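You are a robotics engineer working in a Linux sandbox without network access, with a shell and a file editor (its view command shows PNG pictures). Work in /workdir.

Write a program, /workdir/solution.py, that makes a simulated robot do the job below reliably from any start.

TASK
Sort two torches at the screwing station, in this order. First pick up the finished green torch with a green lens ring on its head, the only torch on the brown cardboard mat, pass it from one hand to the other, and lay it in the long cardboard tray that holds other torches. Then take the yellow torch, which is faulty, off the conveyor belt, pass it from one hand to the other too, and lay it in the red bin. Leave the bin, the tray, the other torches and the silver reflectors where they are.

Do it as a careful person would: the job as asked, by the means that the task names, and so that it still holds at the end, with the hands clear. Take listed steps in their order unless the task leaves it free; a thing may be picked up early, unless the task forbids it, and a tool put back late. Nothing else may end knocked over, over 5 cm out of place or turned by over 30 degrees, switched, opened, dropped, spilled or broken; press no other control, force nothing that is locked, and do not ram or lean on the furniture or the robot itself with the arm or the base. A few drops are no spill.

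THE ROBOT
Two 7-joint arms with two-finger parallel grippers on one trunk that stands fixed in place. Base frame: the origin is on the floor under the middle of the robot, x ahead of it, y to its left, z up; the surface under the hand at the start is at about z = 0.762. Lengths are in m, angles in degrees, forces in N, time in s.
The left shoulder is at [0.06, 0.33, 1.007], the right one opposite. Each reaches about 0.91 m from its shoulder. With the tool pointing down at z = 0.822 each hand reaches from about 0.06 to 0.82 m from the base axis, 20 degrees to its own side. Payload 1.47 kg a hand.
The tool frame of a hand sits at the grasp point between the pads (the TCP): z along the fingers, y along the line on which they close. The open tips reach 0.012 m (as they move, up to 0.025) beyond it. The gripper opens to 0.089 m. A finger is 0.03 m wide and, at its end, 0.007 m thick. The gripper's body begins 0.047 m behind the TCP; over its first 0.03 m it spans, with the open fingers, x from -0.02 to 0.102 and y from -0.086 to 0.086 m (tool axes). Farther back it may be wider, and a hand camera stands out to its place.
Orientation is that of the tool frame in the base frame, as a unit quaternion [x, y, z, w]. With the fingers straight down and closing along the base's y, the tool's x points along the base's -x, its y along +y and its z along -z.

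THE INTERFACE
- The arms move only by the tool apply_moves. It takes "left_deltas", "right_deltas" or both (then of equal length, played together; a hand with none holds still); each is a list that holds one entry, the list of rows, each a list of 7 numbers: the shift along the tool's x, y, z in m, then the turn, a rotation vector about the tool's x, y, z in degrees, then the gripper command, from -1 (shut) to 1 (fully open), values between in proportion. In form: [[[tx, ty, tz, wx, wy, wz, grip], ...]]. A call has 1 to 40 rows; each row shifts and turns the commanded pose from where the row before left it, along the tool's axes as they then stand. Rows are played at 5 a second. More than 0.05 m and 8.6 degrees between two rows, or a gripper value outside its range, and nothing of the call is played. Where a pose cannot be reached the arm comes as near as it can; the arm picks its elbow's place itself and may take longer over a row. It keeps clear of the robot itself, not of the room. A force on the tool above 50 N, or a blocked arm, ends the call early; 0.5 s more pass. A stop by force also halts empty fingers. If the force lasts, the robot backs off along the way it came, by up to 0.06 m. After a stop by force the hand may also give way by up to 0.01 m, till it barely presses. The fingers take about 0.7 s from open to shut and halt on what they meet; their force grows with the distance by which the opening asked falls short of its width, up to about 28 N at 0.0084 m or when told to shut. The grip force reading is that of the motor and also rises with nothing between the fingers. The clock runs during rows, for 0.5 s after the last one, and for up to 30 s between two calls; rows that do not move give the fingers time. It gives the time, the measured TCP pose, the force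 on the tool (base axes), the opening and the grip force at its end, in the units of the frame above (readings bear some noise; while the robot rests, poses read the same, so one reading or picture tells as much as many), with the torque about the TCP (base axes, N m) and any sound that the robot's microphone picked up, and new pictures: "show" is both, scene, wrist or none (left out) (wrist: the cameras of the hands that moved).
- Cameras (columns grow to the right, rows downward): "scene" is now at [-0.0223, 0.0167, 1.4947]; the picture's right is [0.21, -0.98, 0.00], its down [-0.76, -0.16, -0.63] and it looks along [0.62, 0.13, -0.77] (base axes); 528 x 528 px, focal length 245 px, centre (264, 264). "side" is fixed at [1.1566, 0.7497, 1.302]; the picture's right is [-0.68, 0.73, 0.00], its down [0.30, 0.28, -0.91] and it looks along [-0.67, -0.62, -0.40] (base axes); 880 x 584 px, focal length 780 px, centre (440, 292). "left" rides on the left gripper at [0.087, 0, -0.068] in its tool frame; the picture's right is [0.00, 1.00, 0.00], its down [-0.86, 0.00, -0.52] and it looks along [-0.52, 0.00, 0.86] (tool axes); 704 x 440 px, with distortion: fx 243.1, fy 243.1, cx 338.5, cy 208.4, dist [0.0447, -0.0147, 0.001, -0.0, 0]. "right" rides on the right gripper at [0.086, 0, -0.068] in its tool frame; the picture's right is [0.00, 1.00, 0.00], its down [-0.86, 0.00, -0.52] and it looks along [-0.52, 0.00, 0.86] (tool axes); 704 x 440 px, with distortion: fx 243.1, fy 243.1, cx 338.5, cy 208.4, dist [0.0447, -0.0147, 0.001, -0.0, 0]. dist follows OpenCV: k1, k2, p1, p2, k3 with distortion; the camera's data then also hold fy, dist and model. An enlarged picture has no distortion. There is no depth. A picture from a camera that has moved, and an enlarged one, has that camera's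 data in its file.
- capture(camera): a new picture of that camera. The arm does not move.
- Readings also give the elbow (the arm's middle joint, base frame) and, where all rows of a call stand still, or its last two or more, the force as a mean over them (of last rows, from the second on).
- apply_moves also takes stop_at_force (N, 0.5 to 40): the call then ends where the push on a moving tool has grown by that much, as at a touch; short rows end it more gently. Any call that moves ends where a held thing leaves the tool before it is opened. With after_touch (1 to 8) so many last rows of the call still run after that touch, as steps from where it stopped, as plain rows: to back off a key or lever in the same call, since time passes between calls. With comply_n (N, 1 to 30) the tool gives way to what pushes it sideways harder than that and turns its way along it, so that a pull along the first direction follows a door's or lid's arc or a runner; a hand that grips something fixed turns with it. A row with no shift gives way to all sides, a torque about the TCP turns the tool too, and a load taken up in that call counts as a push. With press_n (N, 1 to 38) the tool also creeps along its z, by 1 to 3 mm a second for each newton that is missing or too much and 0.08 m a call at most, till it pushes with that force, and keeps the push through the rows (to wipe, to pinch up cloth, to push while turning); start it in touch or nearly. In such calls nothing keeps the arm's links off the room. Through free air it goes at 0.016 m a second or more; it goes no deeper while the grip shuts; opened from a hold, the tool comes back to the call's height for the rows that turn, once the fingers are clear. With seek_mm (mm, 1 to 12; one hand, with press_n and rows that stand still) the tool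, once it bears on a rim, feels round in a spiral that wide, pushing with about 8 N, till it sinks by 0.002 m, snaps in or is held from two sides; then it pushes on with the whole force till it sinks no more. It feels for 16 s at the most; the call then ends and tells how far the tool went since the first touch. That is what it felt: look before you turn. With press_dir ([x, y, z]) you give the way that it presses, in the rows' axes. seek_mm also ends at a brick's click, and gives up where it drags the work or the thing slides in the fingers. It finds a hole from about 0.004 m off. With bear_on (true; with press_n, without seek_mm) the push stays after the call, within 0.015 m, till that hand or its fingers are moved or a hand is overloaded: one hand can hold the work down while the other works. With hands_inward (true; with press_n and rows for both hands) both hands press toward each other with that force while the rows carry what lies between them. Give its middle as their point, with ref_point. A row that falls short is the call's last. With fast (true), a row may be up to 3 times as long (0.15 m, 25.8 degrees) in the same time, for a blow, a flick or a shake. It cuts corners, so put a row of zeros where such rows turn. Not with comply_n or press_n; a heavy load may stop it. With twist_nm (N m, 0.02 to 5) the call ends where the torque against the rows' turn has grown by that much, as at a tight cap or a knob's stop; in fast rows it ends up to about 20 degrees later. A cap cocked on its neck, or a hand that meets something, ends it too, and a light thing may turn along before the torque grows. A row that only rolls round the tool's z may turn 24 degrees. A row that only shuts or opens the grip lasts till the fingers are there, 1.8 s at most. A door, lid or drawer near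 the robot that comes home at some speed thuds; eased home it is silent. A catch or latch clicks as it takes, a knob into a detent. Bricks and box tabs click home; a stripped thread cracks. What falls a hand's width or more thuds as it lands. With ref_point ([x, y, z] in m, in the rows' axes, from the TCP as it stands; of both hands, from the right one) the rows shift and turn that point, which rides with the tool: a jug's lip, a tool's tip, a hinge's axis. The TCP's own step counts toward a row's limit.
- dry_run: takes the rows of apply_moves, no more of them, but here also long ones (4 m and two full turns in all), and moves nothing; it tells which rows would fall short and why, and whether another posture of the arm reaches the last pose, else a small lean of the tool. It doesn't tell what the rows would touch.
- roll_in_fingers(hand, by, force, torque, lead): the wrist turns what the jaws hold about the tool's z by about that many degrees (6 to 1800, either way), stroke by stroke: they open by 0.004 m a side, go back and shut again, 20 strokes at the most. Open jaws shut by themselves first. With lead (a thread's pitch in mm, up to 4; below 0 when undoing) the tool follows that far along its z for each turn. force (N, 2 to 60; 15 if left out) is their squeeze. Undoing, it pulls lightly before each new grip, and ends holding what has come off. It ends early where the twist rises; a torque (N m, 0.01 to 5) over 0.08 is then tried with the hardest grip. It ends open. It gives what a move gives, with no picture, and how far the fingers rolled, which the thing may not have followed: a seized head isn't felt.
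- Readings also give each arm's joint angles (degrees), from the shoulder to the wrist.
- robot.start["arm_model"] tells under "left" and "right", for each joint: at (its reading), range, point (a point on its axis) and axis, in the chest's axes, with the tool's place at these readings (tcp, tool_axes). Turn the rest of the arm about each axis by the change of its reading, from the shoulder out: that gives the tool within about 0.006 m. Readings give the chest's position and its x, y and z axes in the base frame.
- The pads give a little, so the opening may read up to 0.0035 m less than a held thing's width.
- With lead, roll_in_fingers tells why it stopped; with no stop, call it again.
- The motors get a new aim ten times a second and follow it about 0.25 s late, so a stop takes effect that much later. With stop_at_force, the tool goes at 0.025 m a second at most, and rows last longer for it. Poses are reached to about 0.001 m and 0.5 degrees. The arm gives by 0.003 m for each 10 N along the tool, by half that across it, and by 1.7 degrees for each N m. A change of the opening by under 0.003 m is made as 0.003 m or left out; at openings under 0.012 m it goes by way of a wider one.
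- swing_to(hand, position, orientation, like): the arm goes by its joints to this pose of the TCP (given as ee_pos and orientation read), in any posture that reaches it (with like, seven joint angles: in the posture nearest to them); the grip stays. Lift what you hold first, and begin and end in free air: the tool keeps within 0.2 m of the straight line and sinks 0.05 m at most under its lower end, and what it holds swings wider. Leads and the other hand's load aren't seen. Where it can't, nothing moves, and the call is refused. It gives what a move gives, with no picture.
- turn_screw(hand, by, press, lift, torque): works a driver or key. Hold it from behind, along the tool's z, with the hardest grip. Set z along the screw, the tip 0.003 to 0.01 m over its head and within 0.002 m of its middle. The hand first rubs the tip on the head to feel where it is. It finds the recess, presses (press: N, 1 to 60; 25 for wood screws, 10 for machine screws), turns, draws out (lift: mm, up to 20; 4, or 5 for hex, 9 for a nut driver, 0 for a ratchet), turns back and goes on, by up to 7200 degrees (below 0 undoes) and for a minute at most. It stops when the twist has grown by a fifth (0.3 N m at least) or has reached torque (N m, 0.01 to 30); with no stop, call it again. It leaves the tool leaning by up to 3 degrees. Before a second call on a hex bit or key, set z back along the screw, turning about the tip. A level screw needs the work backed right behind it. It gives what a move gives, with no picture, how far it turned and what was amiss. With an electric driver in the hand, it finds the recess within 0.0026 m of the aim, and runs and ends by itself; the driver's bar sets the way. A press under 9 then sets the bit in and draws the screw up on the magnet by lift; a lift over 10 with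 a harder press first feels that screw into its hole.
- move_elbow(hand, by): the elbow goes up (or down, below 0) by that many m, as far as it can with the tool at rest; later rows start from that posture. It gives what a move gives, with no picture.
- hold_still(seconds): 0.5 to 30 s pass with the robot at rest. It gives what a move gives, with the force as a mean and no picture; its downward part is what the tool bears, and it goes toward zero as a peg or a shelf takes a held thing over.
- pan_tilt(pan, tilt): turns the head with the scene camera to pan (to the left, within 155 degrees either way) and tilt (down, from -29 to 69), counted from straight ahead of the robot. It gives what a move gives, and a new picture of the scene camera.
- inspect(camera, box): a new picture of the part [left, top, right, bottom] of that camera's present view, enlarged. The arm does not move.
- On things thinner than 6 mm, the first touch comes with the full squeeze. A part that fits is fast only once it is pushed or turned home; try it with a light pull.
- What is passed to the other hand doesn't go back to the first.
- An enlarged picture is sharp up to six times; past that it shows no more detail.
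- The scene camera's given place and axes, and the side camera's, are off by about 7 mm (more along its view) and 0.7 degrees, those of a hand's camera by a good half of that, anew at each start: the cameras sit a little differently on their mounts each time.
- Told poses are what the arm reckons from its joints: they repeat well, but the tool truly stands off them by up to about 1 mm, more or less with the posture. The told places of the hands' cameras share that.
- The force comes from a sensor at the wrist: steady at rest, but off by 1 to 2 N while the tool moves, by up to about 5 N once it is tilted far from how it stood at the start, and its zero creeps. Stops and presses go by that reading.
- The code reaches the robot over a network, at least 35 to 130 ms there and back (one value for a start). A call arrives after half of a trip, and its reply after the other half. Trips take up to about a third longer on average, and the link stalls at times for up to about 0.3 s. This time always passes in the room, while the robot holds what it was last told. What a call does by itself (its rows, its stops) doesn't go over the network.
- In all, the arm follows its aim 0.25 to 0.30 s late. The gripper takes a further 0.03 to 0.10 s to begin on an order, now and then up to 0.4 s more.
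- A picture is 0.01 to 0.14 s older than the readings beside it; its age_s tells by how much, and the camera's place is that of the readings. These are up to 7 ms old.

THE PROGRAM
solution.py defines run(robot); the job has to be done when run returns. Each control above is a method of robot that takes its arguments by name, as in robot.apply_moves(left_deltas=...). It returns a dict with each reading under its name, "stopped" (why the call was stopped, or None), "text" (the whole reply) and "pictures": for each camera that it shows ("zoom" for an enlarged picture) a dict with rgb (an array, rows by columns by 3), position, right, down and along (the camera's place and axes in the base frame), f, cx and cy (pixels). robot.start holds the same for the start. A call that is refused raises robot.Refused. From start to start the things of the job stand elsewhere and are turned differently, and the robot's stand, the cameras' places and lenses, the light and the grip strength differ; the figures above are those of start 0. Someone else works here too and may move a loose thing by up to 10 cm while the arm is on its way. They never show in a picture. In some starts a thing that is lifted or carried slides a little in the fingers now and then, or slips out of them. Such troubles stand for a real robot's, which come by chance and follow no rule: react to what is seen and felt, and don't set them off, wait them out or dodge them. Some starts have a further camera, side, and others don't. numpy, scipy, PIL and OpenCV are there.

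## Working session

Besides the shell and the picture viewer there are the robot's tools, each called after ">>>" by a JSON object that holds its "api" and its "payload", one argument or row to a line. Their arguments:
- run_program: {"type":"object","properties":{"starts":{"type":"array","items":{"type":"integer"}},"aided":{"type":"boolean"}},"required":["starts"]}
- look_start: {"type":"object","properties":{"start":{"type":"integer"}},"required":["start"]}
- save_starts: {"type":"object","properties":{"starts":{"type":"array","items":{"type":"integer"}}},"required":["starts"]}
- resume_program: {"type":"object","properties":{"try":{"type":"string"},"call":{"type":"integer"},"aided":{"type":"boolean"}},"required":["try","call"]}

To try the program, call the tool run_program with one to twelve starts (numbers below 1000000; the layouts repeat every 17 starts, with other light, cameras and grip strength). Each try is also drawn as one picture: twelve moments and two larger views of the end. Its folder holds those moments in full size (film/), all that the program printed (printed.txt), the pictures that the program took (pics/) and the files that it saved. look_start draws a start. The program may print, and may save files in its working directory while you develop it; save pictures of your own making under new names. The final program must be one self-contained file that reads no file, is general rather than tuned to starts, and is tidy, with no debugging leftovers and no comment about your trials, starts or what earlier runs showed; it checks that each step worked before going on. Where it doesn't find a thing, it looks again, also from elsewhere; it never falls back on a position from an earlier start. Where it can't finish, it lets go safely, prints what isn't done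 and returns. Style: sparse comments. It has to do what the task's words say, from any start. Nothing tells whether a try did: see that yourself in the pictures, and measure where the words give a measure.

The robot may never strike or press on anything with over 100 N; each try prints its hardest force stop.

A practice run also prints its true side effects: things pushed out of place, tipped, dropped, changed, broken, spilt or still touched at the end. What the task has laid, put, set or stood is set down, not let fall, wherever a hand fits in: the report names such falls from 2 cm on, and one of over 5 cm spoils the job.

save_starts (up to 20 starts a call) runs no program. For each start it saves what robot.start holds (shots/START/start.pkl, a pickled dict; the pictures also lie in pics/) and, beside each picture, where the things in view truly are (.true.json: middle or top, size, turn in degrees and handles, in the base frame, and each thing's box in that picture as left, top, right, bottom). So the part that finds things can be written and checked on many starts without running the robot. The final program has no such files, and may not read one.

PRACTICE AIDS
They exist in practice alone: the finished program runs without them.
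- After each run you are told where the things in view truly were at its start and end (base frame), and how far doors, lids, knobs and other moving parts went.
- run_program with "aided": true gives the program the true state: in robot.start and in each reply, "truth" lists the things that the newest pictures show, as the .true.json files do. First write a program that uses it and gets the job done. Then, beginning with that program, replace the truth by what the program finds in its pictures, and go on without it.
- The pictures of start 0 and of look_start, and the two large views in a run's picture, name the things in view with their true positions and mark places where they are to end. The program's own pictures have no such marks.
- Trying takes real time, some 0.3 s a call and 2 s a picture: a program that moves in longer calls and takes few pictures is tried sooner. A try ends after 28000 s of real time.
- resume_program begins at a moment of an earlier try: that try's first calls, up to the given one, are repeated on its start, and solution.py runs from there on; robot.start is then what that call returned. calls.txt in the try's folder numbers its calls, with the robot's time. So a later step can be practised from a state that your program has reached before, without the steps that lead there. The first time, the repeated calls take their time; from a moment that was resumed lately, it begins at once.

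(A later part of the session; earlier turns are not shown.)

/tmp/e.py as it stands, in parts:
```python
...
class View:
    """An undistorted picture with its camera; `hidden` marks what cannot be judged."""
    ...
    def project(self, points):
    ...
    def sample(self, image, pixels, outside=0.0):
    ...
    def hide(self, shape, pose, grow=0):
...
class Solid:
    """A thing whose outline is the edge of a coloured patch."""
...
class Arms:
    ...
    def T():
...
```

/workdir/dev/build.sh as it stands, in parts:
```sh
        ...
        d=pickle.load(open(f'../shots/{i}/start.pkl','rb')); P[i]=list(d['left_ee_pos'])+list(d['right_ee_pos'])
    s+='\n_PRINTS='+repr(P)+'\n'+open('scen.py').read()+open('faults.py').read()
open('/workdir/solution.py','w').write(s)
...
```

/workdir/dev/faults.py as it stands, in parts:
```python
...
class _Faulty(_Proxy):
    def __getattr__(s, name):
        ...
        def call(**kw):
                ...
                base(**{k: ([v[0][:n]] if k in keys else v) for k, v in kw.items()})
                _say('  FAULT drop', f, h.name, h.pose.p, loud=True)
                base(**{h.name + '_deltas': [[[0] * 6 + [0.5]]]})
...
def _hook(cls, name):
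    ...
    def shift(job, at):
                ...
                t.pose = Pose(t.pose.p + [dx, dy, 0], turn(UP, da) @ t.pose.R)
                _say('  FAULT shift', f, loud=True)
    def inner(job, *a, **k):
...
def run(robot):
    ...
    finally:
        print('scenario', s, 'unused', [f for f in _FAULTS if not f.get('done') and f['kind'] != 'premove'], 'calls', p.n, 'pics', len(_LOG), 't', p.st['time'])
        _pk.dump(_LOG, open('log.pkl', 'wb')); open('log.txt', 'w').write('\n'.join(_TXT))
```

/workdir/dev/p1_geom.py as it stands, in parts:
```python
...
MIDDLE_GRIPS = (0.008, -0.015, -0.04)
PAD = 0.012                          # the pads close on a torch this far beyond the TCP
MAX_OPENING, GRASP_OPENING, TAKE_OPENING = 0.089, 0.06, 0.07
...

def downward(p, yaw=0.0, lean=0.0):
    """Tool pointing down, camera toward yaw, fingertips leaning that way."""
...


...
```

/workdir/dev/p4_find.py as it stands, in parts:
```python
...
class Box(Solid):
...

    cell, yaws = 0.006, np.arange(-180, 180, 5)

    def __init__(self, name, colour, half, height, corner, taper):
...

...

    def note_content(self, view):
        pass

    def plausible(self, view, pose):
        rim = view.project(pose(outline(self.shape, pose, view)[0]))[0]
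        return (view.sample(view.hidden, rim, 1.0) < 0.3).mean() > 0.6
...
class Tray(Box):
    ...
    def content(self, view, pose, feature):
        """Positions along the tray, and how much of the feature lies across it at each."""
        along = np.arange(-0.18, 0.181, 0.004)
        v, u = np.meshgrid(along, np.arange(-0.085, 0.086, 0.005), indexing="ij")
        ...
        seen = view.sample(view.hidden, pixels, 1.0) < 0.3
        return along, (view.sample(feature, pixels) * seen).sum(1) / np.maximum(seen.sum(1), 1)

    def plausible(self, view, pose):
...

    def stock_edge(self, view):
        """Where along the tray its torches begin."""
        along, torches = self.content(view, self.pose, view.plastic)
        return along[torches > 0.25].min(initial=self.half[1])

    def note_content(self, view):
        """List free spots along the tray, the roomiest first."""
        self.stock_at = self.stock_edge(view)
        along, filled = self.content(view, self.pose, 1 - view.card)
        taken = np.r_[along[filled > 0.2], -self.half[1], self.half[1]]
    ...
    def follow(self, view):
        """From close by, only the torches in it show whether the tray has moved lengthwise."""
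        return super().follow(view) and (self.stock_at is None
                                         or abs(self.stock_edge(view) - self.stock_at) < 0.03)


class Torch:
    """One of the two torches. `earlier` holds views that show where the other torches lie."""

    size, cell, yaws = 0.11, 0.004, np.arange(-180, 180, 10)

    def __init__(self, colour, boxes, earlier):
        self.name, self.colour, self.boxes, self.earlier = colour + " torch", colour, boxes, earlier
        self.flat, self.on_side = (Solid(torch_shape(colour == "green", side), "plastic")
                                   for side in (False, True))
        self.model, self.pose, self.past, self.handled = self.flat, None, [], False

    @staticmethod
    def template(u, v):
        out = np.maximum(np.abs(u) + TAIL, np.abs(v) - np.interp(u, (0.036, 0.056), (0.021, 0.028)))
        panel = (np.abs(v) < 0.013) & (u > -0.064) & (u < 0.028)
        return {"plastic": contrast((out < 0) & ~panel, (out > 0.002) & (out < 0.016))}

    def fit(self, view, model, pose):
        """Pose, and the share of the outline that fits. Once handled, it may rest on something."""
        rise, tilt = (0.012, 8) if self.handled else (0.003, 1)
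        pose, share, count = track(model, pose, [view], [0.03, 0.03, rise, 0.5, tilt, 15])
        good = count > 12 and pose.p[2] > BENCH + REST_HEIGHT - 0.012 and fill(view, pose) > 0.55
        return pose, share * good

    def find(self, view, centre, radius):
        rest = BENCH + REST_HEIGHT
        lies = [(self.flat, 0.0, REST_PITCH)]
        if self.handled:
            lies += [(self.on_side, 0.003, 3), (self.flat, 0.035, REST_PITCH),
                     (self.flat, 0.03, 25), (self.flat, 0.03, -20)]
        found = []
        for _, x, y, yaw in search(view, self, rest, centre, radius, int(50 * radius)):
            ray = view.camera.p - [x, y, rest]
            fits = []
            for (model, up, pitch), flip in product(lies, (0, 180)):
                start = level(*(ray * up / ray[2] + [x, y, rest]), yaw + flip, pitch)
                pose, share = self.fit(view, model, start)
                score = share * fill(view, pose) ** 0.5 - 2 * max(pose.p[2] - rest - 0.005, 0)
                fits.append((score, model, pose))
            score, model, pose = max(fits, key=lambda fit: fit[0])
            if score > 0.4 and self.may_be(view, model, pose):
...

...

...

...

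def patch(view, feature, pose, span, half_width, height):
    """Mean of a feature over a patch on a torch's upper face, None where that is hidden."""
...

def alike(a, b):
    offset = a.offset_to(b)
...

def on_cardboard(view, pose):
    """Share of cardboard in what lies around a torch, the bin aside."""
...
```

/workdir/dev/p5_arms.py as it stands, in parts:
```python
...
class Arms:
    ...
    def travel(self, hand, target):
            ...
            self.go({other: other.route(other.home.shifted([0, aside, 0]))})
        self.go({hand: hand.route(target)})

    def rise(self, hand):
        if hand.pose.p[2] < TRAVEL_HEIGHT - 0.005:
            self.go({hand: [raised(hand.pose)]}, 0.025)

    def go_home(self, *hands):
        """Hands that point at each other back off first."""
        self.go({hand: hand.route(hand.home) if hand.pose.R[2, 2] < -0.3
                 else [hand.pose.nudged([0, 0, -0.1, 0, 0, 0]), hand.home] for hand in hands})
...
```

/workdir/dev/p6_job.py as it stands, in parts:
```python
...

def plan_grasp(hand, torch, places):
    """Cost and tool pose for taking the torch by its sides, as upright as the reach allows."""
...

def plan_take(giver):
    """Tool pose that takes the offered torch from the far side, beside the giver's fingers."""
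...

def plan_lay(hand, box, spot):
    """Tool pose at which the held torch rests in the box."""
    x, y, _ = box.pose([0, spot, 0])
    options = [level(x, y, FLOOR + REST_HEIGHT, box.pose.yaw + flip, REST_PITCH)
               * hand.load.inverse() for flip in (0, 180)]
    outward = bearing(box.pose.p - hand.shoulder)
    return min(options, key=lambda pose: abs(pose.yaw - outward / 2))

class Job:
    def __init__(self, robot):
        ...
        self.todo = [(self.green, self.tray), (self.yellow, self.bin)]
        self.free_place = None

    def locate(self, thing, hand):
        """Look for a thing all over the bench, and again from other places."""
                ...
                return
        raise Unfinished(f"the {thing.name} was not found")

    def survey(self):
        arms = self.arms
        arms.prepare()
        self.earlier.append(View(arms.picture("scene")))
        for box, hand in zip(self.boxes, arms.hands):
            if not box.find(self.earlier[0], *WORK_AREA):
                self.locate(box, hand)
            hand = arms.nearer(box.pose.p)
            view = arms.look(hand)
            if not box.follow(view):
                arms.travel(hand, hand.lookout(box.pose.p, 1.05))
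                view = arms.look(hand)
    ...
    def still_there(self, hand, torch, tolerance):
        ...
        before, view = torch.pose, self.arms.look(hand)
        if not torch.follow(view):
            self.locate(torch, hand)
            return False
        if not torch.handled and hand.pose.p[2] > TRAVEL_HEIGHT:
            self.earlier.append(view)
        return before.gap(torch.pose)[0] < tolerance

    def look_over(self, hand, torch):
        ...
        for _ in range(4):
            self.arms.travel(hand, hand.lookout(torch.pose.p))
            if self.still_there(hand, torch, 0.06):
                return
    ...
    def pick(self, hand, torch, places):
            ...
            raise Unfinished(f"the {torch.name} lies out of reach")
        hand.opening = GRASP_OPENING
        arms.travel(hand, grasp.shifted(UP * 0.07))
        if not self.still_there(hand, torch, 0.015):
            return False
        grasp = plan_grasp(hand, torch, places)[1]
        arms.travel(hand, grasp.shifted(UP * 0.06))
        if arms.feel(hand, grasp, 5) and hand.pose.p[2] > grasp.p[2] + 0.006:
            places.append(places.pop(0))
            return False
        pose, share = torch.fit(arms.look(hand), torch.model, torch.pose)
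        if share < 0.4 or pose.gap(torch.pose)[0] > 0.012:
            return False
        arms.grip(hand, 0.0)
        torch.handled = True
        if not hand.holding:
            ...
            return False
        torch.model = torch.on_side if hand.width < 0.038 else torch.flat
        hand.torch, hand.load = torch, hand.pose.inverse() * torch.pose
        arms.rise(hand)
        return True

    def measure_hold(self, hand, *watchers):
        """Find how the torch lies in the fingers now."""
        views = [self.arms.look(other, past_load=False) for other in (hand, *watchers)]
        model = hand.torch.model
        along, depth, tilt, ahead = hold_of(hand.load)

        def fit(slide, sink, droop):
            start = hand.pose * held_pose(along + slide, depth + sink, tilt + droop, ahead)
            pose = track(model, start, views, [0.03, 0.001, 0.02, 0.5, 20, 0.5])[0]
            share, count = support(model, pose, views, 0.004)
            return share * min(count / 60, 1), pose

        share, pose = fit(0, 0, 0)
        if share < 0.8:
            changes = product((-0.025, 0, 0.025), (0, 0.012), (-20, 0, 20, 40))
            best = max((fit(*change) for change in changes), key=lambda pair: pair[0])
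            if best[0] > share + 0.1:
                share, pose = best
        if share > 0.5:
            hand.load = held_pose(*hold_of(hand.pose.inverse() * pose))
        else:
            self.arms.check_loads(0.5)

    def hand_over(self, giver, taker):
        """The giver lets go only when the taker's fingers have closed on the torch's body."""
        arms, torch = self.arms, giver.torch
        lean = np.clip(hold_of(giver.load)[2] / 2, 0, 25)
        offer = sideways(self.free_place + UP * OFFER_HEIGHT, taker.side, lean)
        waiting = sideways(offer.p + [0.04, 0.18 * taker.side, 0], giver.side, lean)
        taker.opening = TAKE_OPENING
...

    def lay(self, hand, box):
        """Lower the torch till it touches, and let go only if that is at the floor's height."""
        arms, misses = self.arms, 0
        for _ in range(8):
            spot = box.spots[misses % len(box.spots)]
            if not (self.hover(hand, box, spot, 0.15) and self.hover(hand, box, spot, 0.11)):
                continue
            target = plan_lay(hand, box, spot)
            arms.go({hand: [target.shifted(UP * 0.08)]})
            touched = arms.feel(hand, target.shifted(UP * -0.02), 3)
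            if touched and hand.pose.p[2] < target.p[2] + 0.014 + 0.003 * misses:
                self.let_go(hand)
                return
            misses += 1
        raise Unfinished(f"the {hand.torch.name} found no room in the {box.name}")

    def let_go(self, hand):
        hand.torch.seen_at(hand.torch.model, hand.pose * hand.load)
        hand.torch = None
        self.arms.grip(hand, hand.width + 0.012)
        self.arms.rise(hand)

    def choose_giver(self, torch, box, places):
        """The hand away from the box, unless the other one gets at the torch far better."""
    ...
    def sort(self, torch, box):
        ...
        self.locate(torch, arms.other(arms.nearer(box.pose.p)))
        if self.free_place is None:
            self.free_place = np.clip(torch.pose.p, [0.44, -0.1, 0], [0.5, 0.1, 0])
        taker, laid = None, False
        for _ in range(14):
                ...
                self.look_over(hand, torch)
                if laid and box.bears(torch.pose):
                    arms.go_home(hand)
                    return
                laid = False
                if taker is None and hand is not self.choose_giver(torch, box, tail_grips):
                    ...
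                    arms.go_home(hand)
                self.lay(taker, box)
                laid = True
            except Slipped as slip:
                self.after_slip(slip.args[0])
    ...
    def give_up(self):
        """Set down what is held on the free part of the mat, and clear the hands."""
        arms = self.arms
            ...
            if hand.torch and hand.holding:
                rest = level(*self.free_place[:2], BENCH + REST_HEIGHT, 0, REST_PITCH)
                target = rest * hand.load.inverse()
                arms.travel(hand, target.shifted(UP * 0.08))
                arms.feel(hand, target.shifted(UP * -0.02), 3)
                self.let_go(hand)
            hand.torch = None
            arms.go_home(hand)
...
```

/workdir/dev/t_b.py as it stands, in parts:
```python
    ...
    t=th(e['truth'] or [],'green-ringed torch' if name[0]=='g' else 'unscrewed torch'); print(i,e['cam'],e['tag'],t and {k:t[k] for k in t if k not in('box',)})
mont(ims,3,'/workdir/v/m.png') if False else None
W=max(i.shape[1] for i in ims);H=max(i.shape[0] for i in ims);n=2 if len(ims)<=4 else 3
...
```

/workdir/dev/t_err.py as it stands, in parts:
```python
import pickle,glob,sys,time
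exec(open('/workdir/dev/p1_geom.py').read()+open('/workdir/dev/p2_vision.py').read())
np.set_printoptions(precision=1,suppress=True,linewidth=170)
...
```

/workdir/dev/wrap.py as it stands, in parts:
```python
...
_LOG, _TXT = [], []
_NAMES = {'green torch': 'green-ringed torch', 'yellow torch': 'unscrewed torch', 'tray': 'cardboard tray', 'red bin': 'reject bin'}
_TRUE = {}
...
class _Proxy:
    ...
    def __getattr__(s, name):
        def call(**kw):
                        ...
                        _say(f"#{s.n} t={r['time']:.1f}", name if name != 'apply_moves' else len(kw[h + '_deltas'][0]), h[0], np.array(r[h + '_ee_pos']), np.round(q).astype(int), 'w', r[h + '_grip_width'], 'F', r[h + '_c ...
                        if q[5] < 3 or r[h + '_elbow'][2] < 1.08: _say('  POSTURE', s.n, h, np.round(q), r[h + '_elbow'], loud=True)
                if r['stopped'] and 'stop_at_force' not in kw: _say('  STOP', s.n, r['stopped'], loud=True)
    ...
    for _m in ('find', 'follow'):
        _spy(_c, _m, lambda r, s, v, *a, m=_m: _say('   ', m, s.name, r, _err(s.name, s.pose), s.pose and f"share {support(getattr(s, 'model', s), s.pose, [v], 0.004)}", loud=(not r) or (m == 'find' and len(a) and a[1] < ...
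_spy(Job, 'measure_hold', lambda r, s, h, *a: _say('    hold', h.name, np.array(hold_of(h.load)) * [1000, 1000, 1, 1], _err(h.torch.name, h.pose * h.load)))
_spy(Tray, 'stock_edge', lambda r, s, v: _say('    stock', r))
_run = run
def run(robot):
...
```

```bash
cd /workdir/dev; mkdir -p bak; cp p*.py bak/; python3 - <<'P'
import re
def sub(f, old, new):
    s=open(f).read(); assert s.count(old)==1,(f,old,s.count(old)); open(f,'w').write(s.replace(old,new))
f='p1_geom.py'
sub(f,'''def downward(p,''','''def standing(torch_pose):
    return torch_pose.R[2, 0] < -0.9


def downward(p,''')
f='p4_find.py'
sub(f,'''    cell, yaws = 0.006, np.arange(-180, 180, 5)
''','''    cell, yaws, handled = 0.006, np.arange(-180, 180, 5), False
''')
sub(f,'''        """Positions along the tray, and how much of the feature lies across it at each."""
''','''        """Positions along the tray, and the feature's share across it at each; nan if hidden."""
''')
sub(f,'''        return along, (view.sample(feature, pixels) * seen).sum(1) / np.maximum(seen.sum(1), 1)
''','''        count = np.where(seen.mean(1) > 0.3, seen.sum(1), np.nan)
        return along, (view.sample(feature, pixels) * seen).sum(1) / count
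''')
sub(f,'''    def stock_edge(self, view):
        """Where along the tray its torches begin."""
        along, torches = self.content(view, self.pose, view.plastic)
        return along[torches > 0.25].min(initial=self.half[1])

    def note_content(self, view):
        """List free spots along the tray, the roomiest first."""
        self.stock_at = self.stock_edge(view)
''','''    def note_content(self, view):
        """Note where along the tray its torches begin, and its free spots, the roomiest first."""
        along, torches = self.content(view, self.pose, view.plastic)
        self.stock_at = along[torches > 0.25].min(initial=self.half[1])
''')
sub(f,'''        return super().follow(view) and (self.stock_at is None
                                         or abs(self.stock_edge(view) - self.stock_at) < 0.03)
''','''        if not super().follow(view):
            return False
        if self.stock_at is None:
            return True
        along, torches = self.content(view, self.pose, view.plastic)
        nearer = (torches[along < self.stock_at - 0.025] > 0.25).sum() > 4
        farther = (torches[np.abs(along - self.stock_at - 0.015) < 0.025] < 0.25).all()
        return not (nearer or farther)
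''')
s=open(f).read()
a=s.index('class Torch:'); b=s.index('def patch(')
s=s[:a]+'''class Torch:
    """One of the two torches. `earlier` holds views that show where the other torches lie."""

    size, cell, yaws = 0.11, 0.004, np.arange(-180, 180, 10)

    def __init__(self, colour, boxes, earlier):
        self.name, self.colour, self.boxes, self.earlier = colour + " torch", colour, boxes, earlier
        self.flat, self.on_side = (Solid(torch_shape(colour == "green", side), "plastic")
                                   for side in (False, True))
        self.model, self.pose, self.handled = self.flat, None, False

    @staticmethod
    def template(u, v):
        out = np.maximum(np.abs(u) + TAIL, np.abs(v) - np.interp(u, (0.036, 0.056), (0.021, 0.028)))
        panel = (np.abs(v) < 0.013) & (u > -0.064) & (u < 0.028)
        return {"plastic": contrast((out < 0) & ~panel, (out > 0.002) & (out < 0.016))}

    def fit(self, view, model, pose):
        """Pose, and the share of the outline that fits. Once handled, it may rest on something."""
        rise, tilt = (0.012, 8) if self.handled else (0.003, 1)
        spread = [0.002, 0.03, 0.03, 30, 1, 1] if standing(pose) else [0.03, 0.03, rise, 0.5, tilt, 15]
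        pose, share, count = track(model, pose, [view], spread)
        good = count > 12 and pose.p[2] > BENCH + REST_HEIGHT - 0.012 and fill(view, pose) > 0.55
        return pose, share * good

    def guesses(self, view, centre, radius):
        """For each likely place, the ways in which the torch might lie there."""
        rest = BENCH + REST_HEIGHT
        lies = [(self.flat, 0.0, REST_PITCH)]
        if self.handled:
            lies += [(self.on_side, 0.003, 3), (self.flat, 0.035, REST_PITCH),
                     (self.flat, 0.03, 25), (self.flat, 0.03, -20)]
            for x, y in standing_places(view, centre, radius):
                yield [(self.flat, level(x, y, FLOOR - TAIL, yaw, -90)) for yaw in (-45, 0, 45, 90)]
        for _, x, y, yaw in search(view, self, rest, centre, radius, int(50 * radius)):
            ray = view.camera.p - [x, y, rest]
            yield [(model, level(*(ray * up / ray[2] + [x, y, rest]), yaw + flip, pitch))
                   for (model, up, pitch), flip in product(lies, (0, 180))]

    def find(self, view, centre, radius):
        found = []
        for ways in self.guesses(view, centre, radius):
            fits = []
            for model, guess in ways:
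                pose, share = self.fit(view, model, guess)
                aloft = np.clip(pose.p[2] - BENCH - REST_HEIGHT - 0.005, 0, 0.04)
                fits.append((share * fill(view, pose) ** 0.5 - 2 * aloft, model, pose))
            score, model, pose = max(fits, key=lambda fit: fit[0])
            if score > 0.4 and self.may_be(view, model, pose):
                found.append((score - 0.5 * np.hypot(*(pose.p[:2] - centre[:2])), model, pose))
        if found:
            self.seen_at(*max(found, key=lambda fit: fit[0])[1:])
        return bool(found)

    def follow(self, view):
        pose, share = self.fit(view, self.model, self.pose)
        if share > 0.6 and self.may_be(view, self.model, pose):
            self.seen_at(self.model, pose)
            return True
        return self.find(view, self.pose.p, 0.2 if self.handled else 0.14)

    def seen_at(self, model, pose):
        self.model, self.pose = model, pose
        if not self.handled:
            for view in self.earlier:
                view.hide(model.shape, pose, 3)

    def may_be(self, view, model, pose):
        """A torch has its own colour on the face with the dark panel, the other one underneath."""
        if self.handled and self.place_was_taken(pose):
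            return False
        if model is self.on_side or standing(pose):
            return True
        yellow = patch(view, view.yellow, pose, (0.045, 0.068), 0.014, 0.024)
        if yellow is None:
            yellow = patch(view, view.yellow, pose, (-0.08, -0.068), 0.012, 0.015)
        bare = patch(view, view.plastic, pose, (-0.035, 0.008), 0.006, 0.016)
        if yellow is None or bare is None:
            return False
        own_colour_up, panel_up = (yellow > 0.5) == (self.colour == "yellow"), bare < 0.55
        if self.handled:
            return own_colour_up == panel_up
        if not (own_colour_up and panel_up) or any(box.holds(pose.p) for box in self.boxes):
            return False
        near_last = self.pose is not None and np.linalg.norm(pose.p - self.pose.p) < 0.14
        return self.colour == "yellow" or near_last or on_cardboard(view, pose) > 0.5

    def place_was_taken(self, pose):
        """Whether another torch lay there already."""
        return any(all((patch(view, view.plastic, pose, span, 0.016, 0.0) or 0) > least
                       for span, least in (((0.058, 0.078), 0.4), ((TAIL, 0.04), 0.25)))
                   for view in self.earlier)


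def standing_places(view, centre, radius):
    """The places where a torch that fell head first would best fit the view, standing on it."""
    grid = np.mgrid[-radius:radius:0.005, -radius:radius:0.005, :1].reshape(3, -1).T
    grid += [*centre[:2], BENCH]

    def covered(rings):
        points = [r * heading(a) + z * UP for r, z in rings for a in range(0, 360, 45)]
        return view.sample(view.plastic, view.project(grid[:, None] + points)[0]).mean(1)

    score = (covered([(0.022, 0.01), (0.012, 0.07), (0.012, 0.165)])
             - covered([(0.04, 0.005), (0.032, 0.12), (0.03, 0.175)]))
    for _ in range(3):
        best = grid[score.argmax()]
        if score.max() > 0.25:
            yield best[:2]
        score[np.linalg.norm(grid - best, axis=1) < 0.03] = -1


'''+s[b:]
a=s.index('def alike('); b=s.index('def on_cardboard(')
s=s[:a]+s[b:]
open(f,'w').write(s)

f='p5_arms.py'
sub(f,'''        self.go({hand: hand.route(target)})

''','''        self.go({hand: hand.route(target)})
        _, y, z = hand.reading("elbow")
        if y * hand.side < 0.2 and z < 1.15:
            self.lift_elbow(hand)

    def lift_elbow(self, hand):
        self.state = self.robot.move_elbow(hand=hand.name, by=0.2)

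''')

f='p6_job.py'
s=open(f).read()
a=s.index('def plan_grasp('); b=s.index('def plan_take(')
s=s[:a]+'''def room_for(torch, grasp):
    fingers = grasp(np.vstack(gripper_shape(GRASP_OPENING)[:6]))
    return min(box.clearance(fingers) for box in torch.boxes)


def plan_grasp(hand, torch, places):
    """Cost and tool pose for taking the torch by its sides, as upright as the reach allows."""
    outward = bearing(torch.pose.p - hand.shoulder)
    if standing(torch.pose):
        x, y, z = torch.pose([TAIL_GRIPS[0], 0, 0])
        pose = downward([x, y, z], wrap(bearing(torch.pose.R[:, 2]), 90), -40)
        return 1000 * hand.overstretch(pose), pose.nudged([0, 0, -PAD, 0, 0, 0])
    options = []
    for (rank, along), flip, lean in product(enumerate(places), (0, 180), range(0, 61, 5)):
        pose = downward(torch.pose([along, 0, 0]), torch.pose.yaw + flip, lean)
        lowest = FLOOR + PAD * np.cos(np.radians(lean)) + 0.015 * np.sin(np.radians(lean))
        pose = pose.shifted(UP * max(lowest - pose.p[2], 0) - PAD * pose.R[:, 2])
        cost = (rank + lean / 20 + flip / 180 + abs(pose.yaw - hand.pose.yaw) / 200
                + max(abs(pose.yaw - outward / 2) - 95, 0) / 5
                + 500 * max(0.004 - room_for(torch, pose), 0)
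                + 1000 * max(hand.overstretch(pose), hand.overstretch(raised(pose))))
        options.append((cost, pose))
    return min(options, key=lambda option: option[0])


'''+s[b:]
open(f,'w').write(s)
sub(f,'''def plan_lay(hand, box, spot):
    """Tool pose at which the held torch rests in the box."""
    x, y, _ = box.pose([0, spot, 0])
    options = [level(x, y, FLOOR + REST_HEIGHT, box.pose.yaw + flip, REST_PITCH)
               * hand.load.inverse() for flip in (0, 180)]
    outward = bearing(box.pose.p - hand.shoulder)
''','''def plan_lay(hand, place, spot=0.0):
    """Tool pose at which the held torch rests along the x of a place, `spot` along its y."""
    x, y, _ = place([0, spot, 0])
    options = [level(x, y, FLOOR + REST_HEIGHT, place.yaw + flip, REST_PITCH)
               * hand.load.inverse() for flip in (0, 180)]
    outward = bearing(place.p - hand.shoulder)
''')
s=open(f).read().replace('plan_lay(hand, box, spot)','plan_lay(hand, box.pose, spot)'); open(f,'w').write(s)
sub(f,'''        self.free_place = None

''','''        self.free_place = None       # where the green torch lay

''')
sub(f,'''                return
        raise Unfinished(f"the {thing.name} was not found")

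''','''                return
        raise Unfinished(f"the {thing.name} was not found")

    def recover(self, torch, hand):
        """Look around the place where a torch was lost, from several sides."""
        lost = torch.pose.p
        for offset in ((0, 0), (0.15, 0), (0, 0.15), (0, -0.15), (-0.1, 0)):
            self.arms.travel(hand, hand.lookout(lost[:2] + offset, 1.08))
            if torch.find(self.arms.look(hand), lost, 0.35):
                return
        raise Unfinished(f"the {torch.name} was not found again")

''')
sub(f,'''        self.earlier.append(View(arms.picture("scene")))
        for box, hand in zip(self.boxes, arms.hands):
            if not box.find(self.earlier[0], *WORK_AREA):
''','''        scene = View(arms.picture("scene"))
        for box, hand in zip(self.boxes, arms.hands):
            if not box.find(scene, *WORK_AREA):
''')
sub(f,'''        if not torch.follow(view):
            self.locate(torch, hand)
            return False
        if not torch.handled and hand.pose.p[2] > TRAVEL_HEIGHT:
            self.earlier.append(view)
        return''','''        if not torch.follow(view):
            (self.recover if torch.handled else self.locate)(torch, hand)
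            return False
        return''')
sub(f,'''            self.arms.travel(hand, hand.lookout(torch.pose.p))
''','''            self.arms.travel(hand, hand.lookout(torch.pose.p, 1.03 if torch.handled else 0.97))
''')
sub(f,'''        hand.opening = GRASP_OPENING
        arms.travel(hand, grasp.shifted(UP * 0.07))
        if not self.still_there(hand, torch, 0.015):
            return False
        grasp = plan_grasp(hand, torch, places)[1]
        arms.travel(hand, grasp.shifted(UP * 0.06))
        if arms.feel(hand, grasp, 5) and hand.pose.p[2] > grasp.p[2] + 0.006:
            places.append(places.pop(0))
            return False
''','''        hand.opening = GRASP_OPENING
        above = 0.1 if standing(torch.pose) else 0.07
        arms.travel(hand, grasp.shifted(UP * above))
        if not self.still_there(hand, torch, 0.015):
            return False
        grasp = plan_grasp(hand, torch, places)[1]
        arms.travel(hand, grasp.shifted(UP * (above - 0.01)))
        if arms.feel(hand, grasp, 5) and hand.pose.p[2] > grasp.p[2] + 0.006:
            if room_for(torch, grasp) < 0.004:
                self.draw_clear(hand, torch, grasp)
            else:
                places.append(places.pop(0))
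            return False
''')
sub(f,'''        torch.model = torch.on_side if hand.width < 0.038 else torch.flat
        hand.torch, hand.load = torch, hand.pose.inverse() * torch.pose
        arms.rise(hand)
        return True

''','''        self.free_place = self.free_place or torch.pose
        torch.model = torch.on_side if hand.width < 0.038 else torch.flat
        hand.torch, hand.load = torch, hand.pose.inverse() * torch.pose
        if standing(torch.pose):
            hand.load = held_pose(TAIL_GRIPS[0], PAD, 90 - STANDING_LEAN, 1)
            arms.go({hand: [hand.pose.shifted(UP * 0.12)]})
            self.set_down(hand)
            return False
        arms.rise(hand)
        return True

    def draw_clear(self, hand, torch, grasp):
        """Draw a torch away from the wall that it lies against, with shut fingers on its back."""
        arms = self.arms
        body = torch.pose(block(0.08, (-0.02, 0.02), (0.0,)))
        away = max((side * grasp.R[:, 1] for side in (1, -1)),
                   key=lambda way: min(box.clearance(body + 0.003 * way) for box in self.boxes))
        top = downward(torch.pose([-0.015, 0, 0]), grasp.yaw)
        arms.rise(hand)
        hand.opening = 0.0
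        arms.travel(hand, top.shifted(UP * 0.09))
        torch.handled = True
        if arms.feel(hand, top.shifted(UP * 0.02), 5):
            arms.play({hand: hand.rows([hand.pose.shifted(0.035 * away)], 0.005)}, press_n=6)

''')
sub(f,"wrap(bearing(torch.pose.R[:, 2]), 90), -40)","wrap(bearing(torch.pose.R[:, 2]), 90), -STANDING_LEAN)")
s=open(f).read()
a=s.index('    def measure_hold('); b=s.index('    def hand_over(')
s=s[:a]+'''    def measure_hold(self, hand, *watchers):
        """Find how the torch lies in the fingers now; it can slide along them and swing."""
        views = [self.arms.look(other, past_load=False) for other in (hand, *watchers)]
        along, depth, tilt, ahead = hold_of(hand.load)

        def fit(slide, droop):
            grip = ORIGIN.shifted([-along - slide, 0, 0])
            model = Solid([grip(piece) for piece in hand.torch.model.shape], "plastic")
            guess = hand.pose * held_pose(0, (depth + PAD) / 2, tilt + droop, ahead)
            pose = track(model, guess, views, [0.02, 0.001, 0.004, 0.5, 15, 0.5])[0]
            share, count = support(model, pose, views, 0.004)
            hold = hold_of(hand.pose.inverse() * pose * grip)
            between_pads = TAIL - 0.01 < hold[0] < 0.05 and -0.012 < hold[1] < 0.036
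            return between_pads * share * min(count / 60, 1), hold

        share, hold = fit(0, 0)
        if share < 0.8:
            changes = product((-0.025, 0, 0.025), (-20, 0, 20, 40))
            best = max((fit(*change) for change in changes), key=lambda pair: pair[0])
            if best[0] > share + 0.1:
                share, hold = best
        if share > 0.5:
            hand.load = held_pose(*hold)
        else:
            self.arms.check_loads(0.5)

'''+s[b:]
open(f,'w').write(s)
sub(f,'''        offer = sideways(self.free_place + UP * OFFER_HEIGHT, taker.side, lean)
''','''        x, y = np.clip(self.free_place.p[:2], [0.44, -0.1], [0.5, 0.1])
        offer = sideways([x, y, OFFER_HEIGHT], taker.side, lean)
''')
sub(f,'''    def let_go(self, hand):
''','''    def set_down(self, hand):
        """Lay the held torch where the green one was."""
        target = plan_lay(hand, self.free_place)
        self.arms.travel(hand, target.shifted(UP * 0.1))
        self.arms.feel(hand, target.shifted(UP * -0.02), 3)
        self.let_go(hand)

    def let_go(self, hand):
''')
sub(f,'''        if self.free_place is None:
            self.free_place = np.clip(torch.pose.p, [0.44, -0.1, 0], [0.5, 0.1, 0])
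''','')
sub(f,'''                if laid and box.bears(torch.pose):
                    arms.go_home(hand)
''','''                if laid and box.bears(torch.pose):
                    self.earlier.append(arms.look(hand))
                    arms.go_home(hand)
''')
sub(f,'''        hand.torch = None
        self.arms.go_home(*self.arms.hands)
''','''        hand.torch = None
        self.arms.go_home(*self.arms.hands)
        for hand in self.arms.hands:
            self.arms.lift_elbow(hand)
''')
sub(f,'''                rest = level(*self.free_place[:2], BENCH + REST_HEIGHT, 0, REST_PITCH)
                target = rest * hand.load.inverse()
                arms.travel(hand, target.shifted(UP * 0.08))
                arms.feel(hand, target.shifted(UP * -0.02), 3)
                self.let_go(hand)
''','''                self.set_down(hand)
''')
sub(f,'''"""Set down what is held on the free part of the mat, and clear the hands."""''','''"""Set down what is held, and clear the hands."""''')
sub('p1_geom.py','''PAD = 0.012 ''','''STANDING_LEAN = 40                   # of the tool, for a torch that stands on its head
PAD = 0.012 ''')
sub('p4_find.py',"    cell, yaws, handled = 0.006, np.arange(-180, 180, 5), False\n","    cell, yaws = 0.006, np.arange(-180, 180, 5)\n")
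sub('wrap.py',"_spy(Tray, 'stock_edge', lambda r, s, v: _say('    stock', r))\n","_spy(Job, 'draw_clear', lambda r, *a: _say('    draw_clear', loud=True))\n_spy(Job, 'set_down', lambda r, *a: _say('    set_down', loud=True))\n")
P
cat > t_hold.py <<'P'
from common import *
class FA:
    def look(s,h,past_load=False): return s.views[h]
    def check_loads(s,*a): s.failed=True
class FH: pass
def replay(run):
    L=load(run); out=[]; i=0
    while i<len(L):
        e=L[i]
        if e['tag'].endswith('measure_hold'):
            n=2 if 'hand_over' in e['tag'] else 1
            h,_=held(e); H=FH(); H.pose=tool(e['st'],h); H.load=Pose(*e['load'][h])
            t=th(e['truth'] or [],'green-ringed torch'); y=th(e['truth'] or [],'unscrewed torch')
            c=[x for x in (t,y) if x]; c=min(c,key=lambda x:np.linalg.norm(H.pose.p-x['centre'])) if c else None
            green=e['poses']['yellow torch'] is None
            H.torch=Torch('green' if green else 'yellow',[],[])
            J=Job.__new__(Job); J.arms=FA(); J.arms.failed=False; W=FH(); J.arms.views={H:lview(e)}
            if n==2: J.arms.views[W]=lview(L[i+1])
            b=hold_of(H.load); J.measure_hold(H,*([W] if n==2 else [])); a=hold_of(H.load)
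            out.append(f"{i}:{np.round(np.array(a[:3])*[1000,1000,1]).astype(int)}"+('F' if J.arms.failed else '')+(f" e{np.round(((H.pose*H.load).p-c['centre'])*1000).astype(int)}" if c else ''))
            i+=n
        else: i+=1
    print(run,' '.join(out[:int(os.environ.get('N',8))]))
for r in sys.argv[1:]: replay(r)
P
python3 t_hold.py 007_start1 007_start9 007_start16 009_start0 009_start6; N=5 python3 t_hold.py 009_start2
```

```text
007_start1 11:[-45  13  -6] e[-1  0  1] 13:[-45  13  -6] e[-1  0  1] 15:[ 7 13 -2] e[ 0  0 -1] 17:[ 7 13 -2] e[-1  1 -1] 24:[-45  16  16] e[ 1 -1  1] 26:[-44  17  15] e[-1 -1  1] 28:[ 8 15 -1] e[-1  0 -1] 30:[ 9 14 -2] e[-1  1 -2]
007_start9 11:[-46  14  -6] e[0 1 0] 13:[-47  15  -6] e[0 1 0] 15:[ 9 15 -4] e[ 0  0 -1] 17:[10 15 -4] e[ 0  0 -1] 24:[-44  19  21] e[ 0 -1  0] 26:[-42  20  21] e[-1 -2  0] 28:[ 9 17 -1] e[ 0  0 -2] 30:[ 9 17 -1] e[-1  0 -2]
007_start16 11:[-48  11  -1] e[2 0 1] 13:[-47  12  -1] e[ 1 -1  0] 15:[ 9 12 -2] e[-2  0 -2] 17:[ 9 12 -2] e[-2  1 -2] 24:[-46  15  14] e[ 0 -1  1] 26:[-45  15  13] e[-1 -1  0] 28:[ 8 15 -1] e[-1  0 -1] 30:[ 8 14 -1] e[ 0 -1 -1]
009_start0 14:[-47  11  -3] e[ 1 -3  1] 16:[-46  11  -3] e[ 0 -2  0] 18:[ 8 13 -6] e[-1  0 -4] 20:[ 8 12 -4] e[-1  1 -1] 30:[-42  20  26] e[ 1 -1  0] 32:[-40  22  24] e[-1 -1  0] 34:[ 8 14 -5] e[-1 -1 -2] 36:[ 8 14 -5] e[-1 -1 -1]
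009_start6 11:[-45  11  -5] e[ 0 -2  0] 13:[-44  11  -5] e[-1 -1  0] 15:[ 7 12 -2] e[ 0  0 -1] 17:[ 7 12 -1] e[-1  0 -1] 22:[ 6 14 -6] e[ 0  0 -1] 24:[ 7 15 -6] e[-1  0 -1] 31:[-46  16  11] e[-1 -1  0] 33:[-46  16  11] e[-1 -1  0]
009_start2 14:[11  5 -3] e[-1  1  1] 16:[11  6 -3] e[-1  2  0] 18:[11  7 -4] e[-1  3  0] 20:[-8 32 -4] e[-26  -1 -20] 23:[-34  33 -12] e[-9  0 -8]
```

```bash
cd /workdir/dev; cat > t_c.py <<'P'
from common import *
L=load('009_start2'); e=L[20]; v=lview(e); T=tool(e['st'],'left'); load_=Pose(*e['load']['left']); along,depth,tilt,ahead=hold_of(load_); print(along,depth,tilt)
sh=torch_shape(True); ims=[]
print('prior',support(Solid(sh,'plastic'),T*load_,[v],0.004))
for slide,droop in product((-0.025,0,0.025),(-20,0,20,40)):
    grip=ORIGIN.shifted([-along-slide,0,0]); m=Solid([grip(p) for p in sh],'plastic')
    pose=track(m,T*held_pose(0,(depth+PAD)/2,tilt+droop,ahead),[v],[0.02,0.001,0.004,0.5,15,0.5])[0]
    print(slide,droop,support(m,pose,[v],0.004),np.array(hold_of(T.inverse()*pose*grip))*[1000,1000,1,1])
P
python3 t_c.py
```

```text
-0.03496428226975459 0.01136092164845144 0.39185862543950206
prior (np.float64(0.5900621118012422), 161)
-0.025 -20 (np.float64(0.6158536585365854), 164) [-49.5  11.5 -18.2   1. ]
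-0.025 0 (np.float64(0.12021857923497267), 183) [25.6 -1.7 -9.2  1. ]
-0.025 20 (np.float64(0.0), 17) [ 12.  -62.8 -26.5   1. ]
-0.025 40 (np.float64(0.4222222222222222), 180) [-20.3  25.9  18.9   1. ]
0 -20 (np.float64(0.616), 125) [-50.3  13.7 -19.3   1. ]
0 0 (np.float64(0.5240963855421686), 166) [-8.  32.4 -4.2  1. ]
0 20 (np.float64(0.5511363636363636), 176) [-6.3 25.3  0.5  1. ]
0 40 (np.float64(0.43646408839779005), 181) [-17.9  20.3  29.7   1. ]
0.025 -20 (np.float64(0.640625), 192) [-23.8  40.  -27.2   1. ]
0.025 0 (np.float64(0.5263157894736842), 171) [-9.5 26.  -1.2  1. ]
0.025 20 (np.float64(0.4444444444444444), 171) [ 3.1 26.2 36.4  1. ]
0.025 40 (np.float64(0.47398843930635837), 173) [-15.5  33.8  14.4   1. ]
```

```bash
cd /workdir/dev; python3 - <<'P'
def sub(f, old, new):
    s=open(f).read(); assert s.count(old)==1,(f,old,s.count(old)); open(f,'w').write(s.replace(old,new))
f='p6_job.py'
sub(f,'''        if share > 0.5:
            hand.load = held_pose(*hold)
''','''        before = support(hand.torch.model, hand.pose * hand.load, views, 0.004)[0]
        if share > np.clip(before + 0.1, 0.5, 0.75):
            hand.load = held_pose(*hold)
''')
s=open(f).read()
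a=s.index('    def lay('); b=s.index('    def set_down(')
s=s[:a]+'''    def lay(self, hand, box):
        """Lower the torch till it touches, and let go only if that is at the floor's height."""
        arms, misses = self.arms, 0
        for _ in range(5):
            spot = box.spots[misses % len(box.spots)]
            if not (self.hover(hand, box, spot, 0.15) and self.hover(hand, box, spot, 0.11)):
                continue
            target = plan_lay(hand, box.pose, spot)
            arms.go({hand: [target.shifted(UP * 0.08)]})
            touched = arms.feel(hand, target.shifted(UP * -0.035), 3)
            if touched and hand.pose.p[2] < target.p[2] + 0.014 + 0.003 * misses:
                self.let_go(hand)
                return True
            misses += 1
        return False

'''+s[b:]
open(f,'w').write(s)
sub(f,'''        self.arms.feel(hand, target.shifted(UP * -0.02), 3)
        self.let_go(hand)''','''        self.arms.feel(hand, target.shifted(UP * -0.035), 3)
        self.let_go(hand)''')
sub(f,'''                self.lay(taker, box)
                laid = True
''','''                laid = self.lay(taker, box)
                if not laid:
                    self.set_down(taker)
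''')
P
sed -i 's/if share > np.clip(before + 0.1, 0.5, 0.75):/&/' p6_job.py
python3 t_hold.py 007_start1 007_start9 008_start79999 008_start31415 008_start57001; N=4 python3 t_hold.py 009_start2
cat > t_d.py <<'P'
from common import *
import time
# replay the search for a dropped torch on a logged picture
def replay(run,i,colour,radius=0.2):
    L=load(run); e=L[i]; earlier=[lview(x) for x in L if x['tag'].endswith('survey') and x['cam']!='scene']
    name=colour+' torch'
    T=Torch(colour,[],earlier); G=Torch('green',[],earlier)
    for X in (G,T):
        first=[x['poses'][X.name] for x in L if x['poses'][X.name]]
        for p in first[:3]: X.seen_at(X.flat,Pose(*p))
    T.handled=True; T.pose=Pose(*e['poses'][name]); v=lview(e); t=time.time()
    r=T.find(v,T.pose.p,radius)
    print(run,i,r,np.round(T.pose.p,3).tolist(),'standing' if standing(T.pose) else T.pose.yaw, round(time.time()-t,1),'s',th(e['truth'],'green-ringed torch' if colour=='green' else 'unscrewed torch'))
    return draw(v,[(T.model,T.pose)])
ims=[replay('009_start3',13,'green'),replay('009_start3',15,'green',0.35),replay('009_start3',40,'yellow',0.35),replay('009_start2',11,'green'),replay('009_start5',31,'yellow'),replay('009_start3',42,'yellow',0.35)]
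mont(ims,'/workdir/v/m.png',3,520)
P
python3 t_d.py
```

```text
007_start1 11:[-45  13  -6] e[-1  0  1] 13:[-45  13  -6] e[-1  0  1] 15:[ 7 13 -2] e[ 0  0 -1] 17:[ 7 13 -2] e[-1  1 -1] 24:[-45  16  16] e[ 1 -1  1] 26:[-44  17  15] e[-1 -1  1] 28:[ 8 15 -1] e[-1  0 -1] 30:[ 9 14 -2] e[-1  1 -2]
007_start9 11:[-46  14  -6] e[0 1 0] 13:[-47  15  -6] e[0 1 0] 15:[ 9 15 -4] e[ 0  0 -1] 17:[10 15 -4] e[ 0  0 -1] 24:[-44  19  21] e[ 0 -1  0] 26:[-42  20  21] e[-1 -2  0] 28:[ 9 17 -1] e[ 0  0 -2] 30:[ 9 17 -1] e[-1  0 -2]
008_start79999 11:[-45  11  -5] 13:[-44  12  -5] 15:[ 8 12 -2] 17:[ 8 12 -2] 24:[-39  22  31] 26:[-39  22  30] 28:[ 9 14 -5] 30:[ 9 15 -6]
008_start31415 11:[-47  10  -2] 13:[-45  11  -2] 15:[ 8 16 -4] 17:[ 8 16 -4] 24:[-48  11  15] 26:[-47  12  15] 28:[ 8 16 -5] 30:[ 8 16 -5]
008_start57001 11:[-48  11   3] 13:[-47  12   3] 15:[ 8 15 -1] 17:[ 8 16 -1] 24:[-43  20  21] 26:[-40  21  20] 28:[ 7 16 -2] 30:[ 8 16 -2]
009_start2 14:[11  5 -3] e[-1  1  1] 16:[18 -3  9]F e[ -8 -11   0] 18:[11  6 -3]F e[-1  2  0] 20:[-35  11   0]F e[-2 -1  3]
009_start3 13 True [0.483, -0.089, 0.85] standing 0.8 s {'name': 'green-ringed torch', 'centre': [0.483, -0.088, 0.849], 'size': [0.055, 0.055, 0.168], 'yaw': -180.0, 'tilt': 180, 'foot_top_z': [0.765, 0.933]}
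009_start3 15 True [0.718, 0.194, 0.798] -14.425915673867589 1.3 s {'name': 'green-ringed torch', 'centre': [0.483, -0.088, 0.849], 'size': [0.055, 0.055, 0.168], 'yaw': -180.0, 'tilt': 180, 'foot_top_z': [0.765, 0.933]}
009_start3 40 True [0.483, -0.089, 0.849] standing 1.2 s {'name': 'unscrewed torch', 'centre': [0.65, -0.181, 0.783], 'size': [0.055, 0.055, 0.168], 'yaw': -102.0, 'tilt': 84, 'foot_top_z': [0.747, 0.819]}
009_start2 11 True [0.453, -0.062, 0.789] -17.835371340114843 0.8 s {'name': 'green-ringed torch', 'centre': [0.452, -0.068, 0.787], 'size': [0.055, 0.055, 0.168], 'yaw': -101.0, 'tilt': 87, 'foot_top_z': [0.745, 0.83]}
009_start5 31 True [0.493, 0.022, 0.787] 1.455513443321295 0.7 s {'name': 'unscrewed torch', 'centre': [0.493, 0.022, 0.787], 'size': [0.055, 0.055, 0.168], 'yaw': 82.0, 'tilt': 87, 'foot_top_z': [0.748, 0.826]}
009_start3 42 True [0.483, -0.084, 0.849] standing 1.2 s {'name': 'unscrewed torch', 'centre': [0.65, -0.181, 0.783], 'size': [0.055, 0.055, 0.168], 'yaw': -102.0, 'tilt': 84, 'foot_top_z': [0.747, 0.819]}
```

View /workdir/v/m.png

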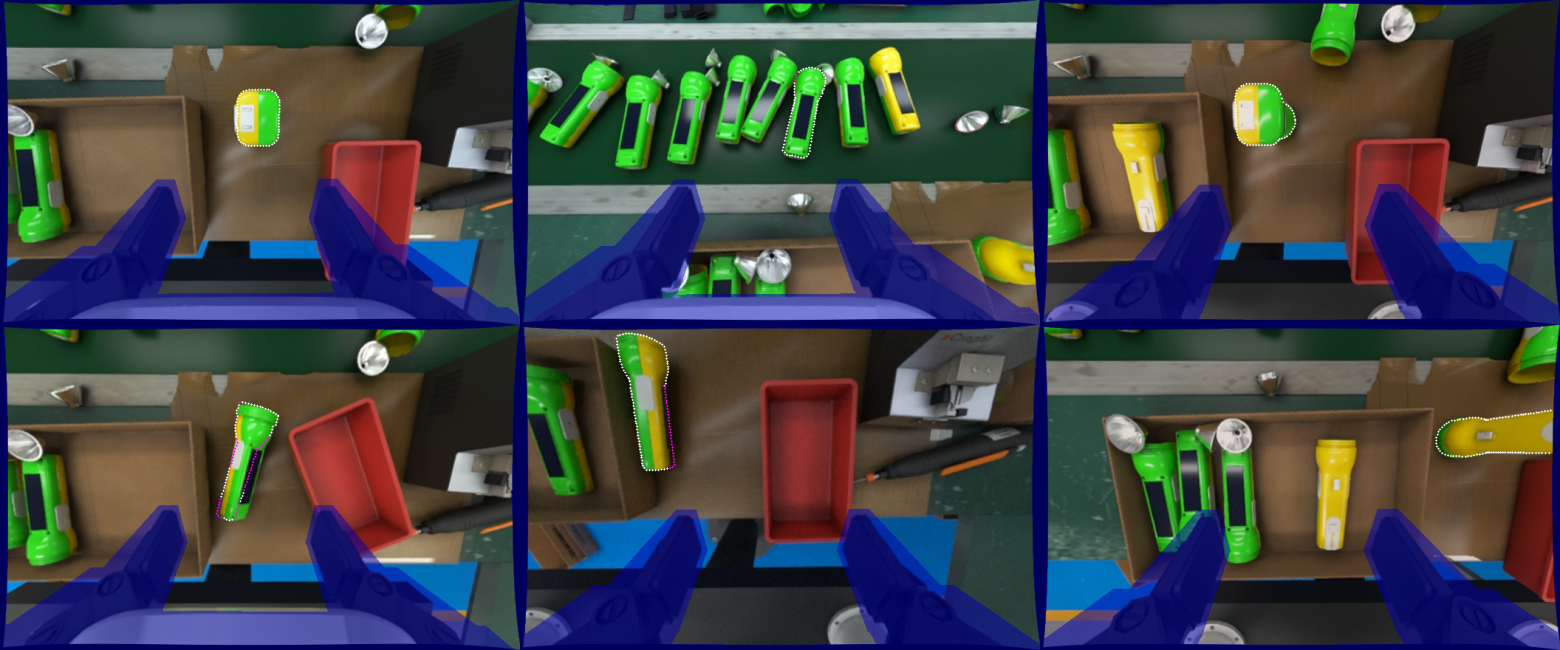

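```bash
cd /workdir/dev; python3 - <<'P'
def sub(f, old, new):
    s=open(f).read(); assert s.count(old)==1,(f,old,s.count(old)); open(f,'w').write(s.replace(old,new))
sub('p6_job.py','''        arms.prepare()
''','''        self.earlier += [arms.look(hand) for hand in arms.hands]
        arms.prepare()
''')
sub('t_d.py',"if x['tag'].endswith('survey') and","if (x['tag'].endswith('survey') or x in L[:2]) and")
s=open('t_d.py').read().replace("(x['tag'].endswith('survey') or x in L[:2])","(x['tag'].endswith('survey') or x is L[0] or x is L[1])"); open('t_d.py','w').write(s)
sub('faults.py',"_say('  FAULT drop', f, h.name, h.pose.p, loud=True)","_say('  FAULT drop', f['torch'], f['stack'], h.name, h.pose.p, loud=True)")
sub('faults.py',"_say('  FAULT shift', f, loud=True)","_say('  FAULT shift', f['torch'], f['at'], f['by'], f['box'], loud=True)")
sub('faults.py',"[f for f in _FAULTS if not f.get('done')","[f['kind'] + f['torch'] for f in _FAULTS if not f.get('done')")
sub('wrap.py',"if q[5] < 3 or r[h + '_elbow'][2] < 1.08:","if q[5] < 3 or r[h + '_elbow'][2] < 1.03:")
sub('wrap.py','''f"share {support(getattr(s, 'model', s), s.pose, [v], 0.004)}"''','''"share %.2f %d" % support(getattr(s, 'model', s), s.pose, [v], 0.004)''')
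P
python3 t_d.py | cut -c1-90; ./build.sh fault
```

```text
009_start3 13 True [0.483, -0.089, 0.85] standing 0.9 s {'name': 'green-ringed torch', 'ce
009_start3 15 False [0.794, 0.256, 0.786] -9.542937623392305 1.4 s {'name': 'green-ringed 
009_start3 40 True [0.483, -0.089, 0.849] standing 1.3 s {'name': 'unscrewed torch', 'cent
009_start2 11 True [0.453, -0.062, 0.789] -17.835371340114843 0.9 s {'name': 'green-ringed
009_start5 31 True [0.493, 0.022, 0.787] 1.455513443321295 0.7 s {'name': 'unscrewed torch
009_start3 42 True [0.483, -0.084, 0.849] standing 1.3 s {'name': 'unscrewed torch', 'cent
1319 lines
```

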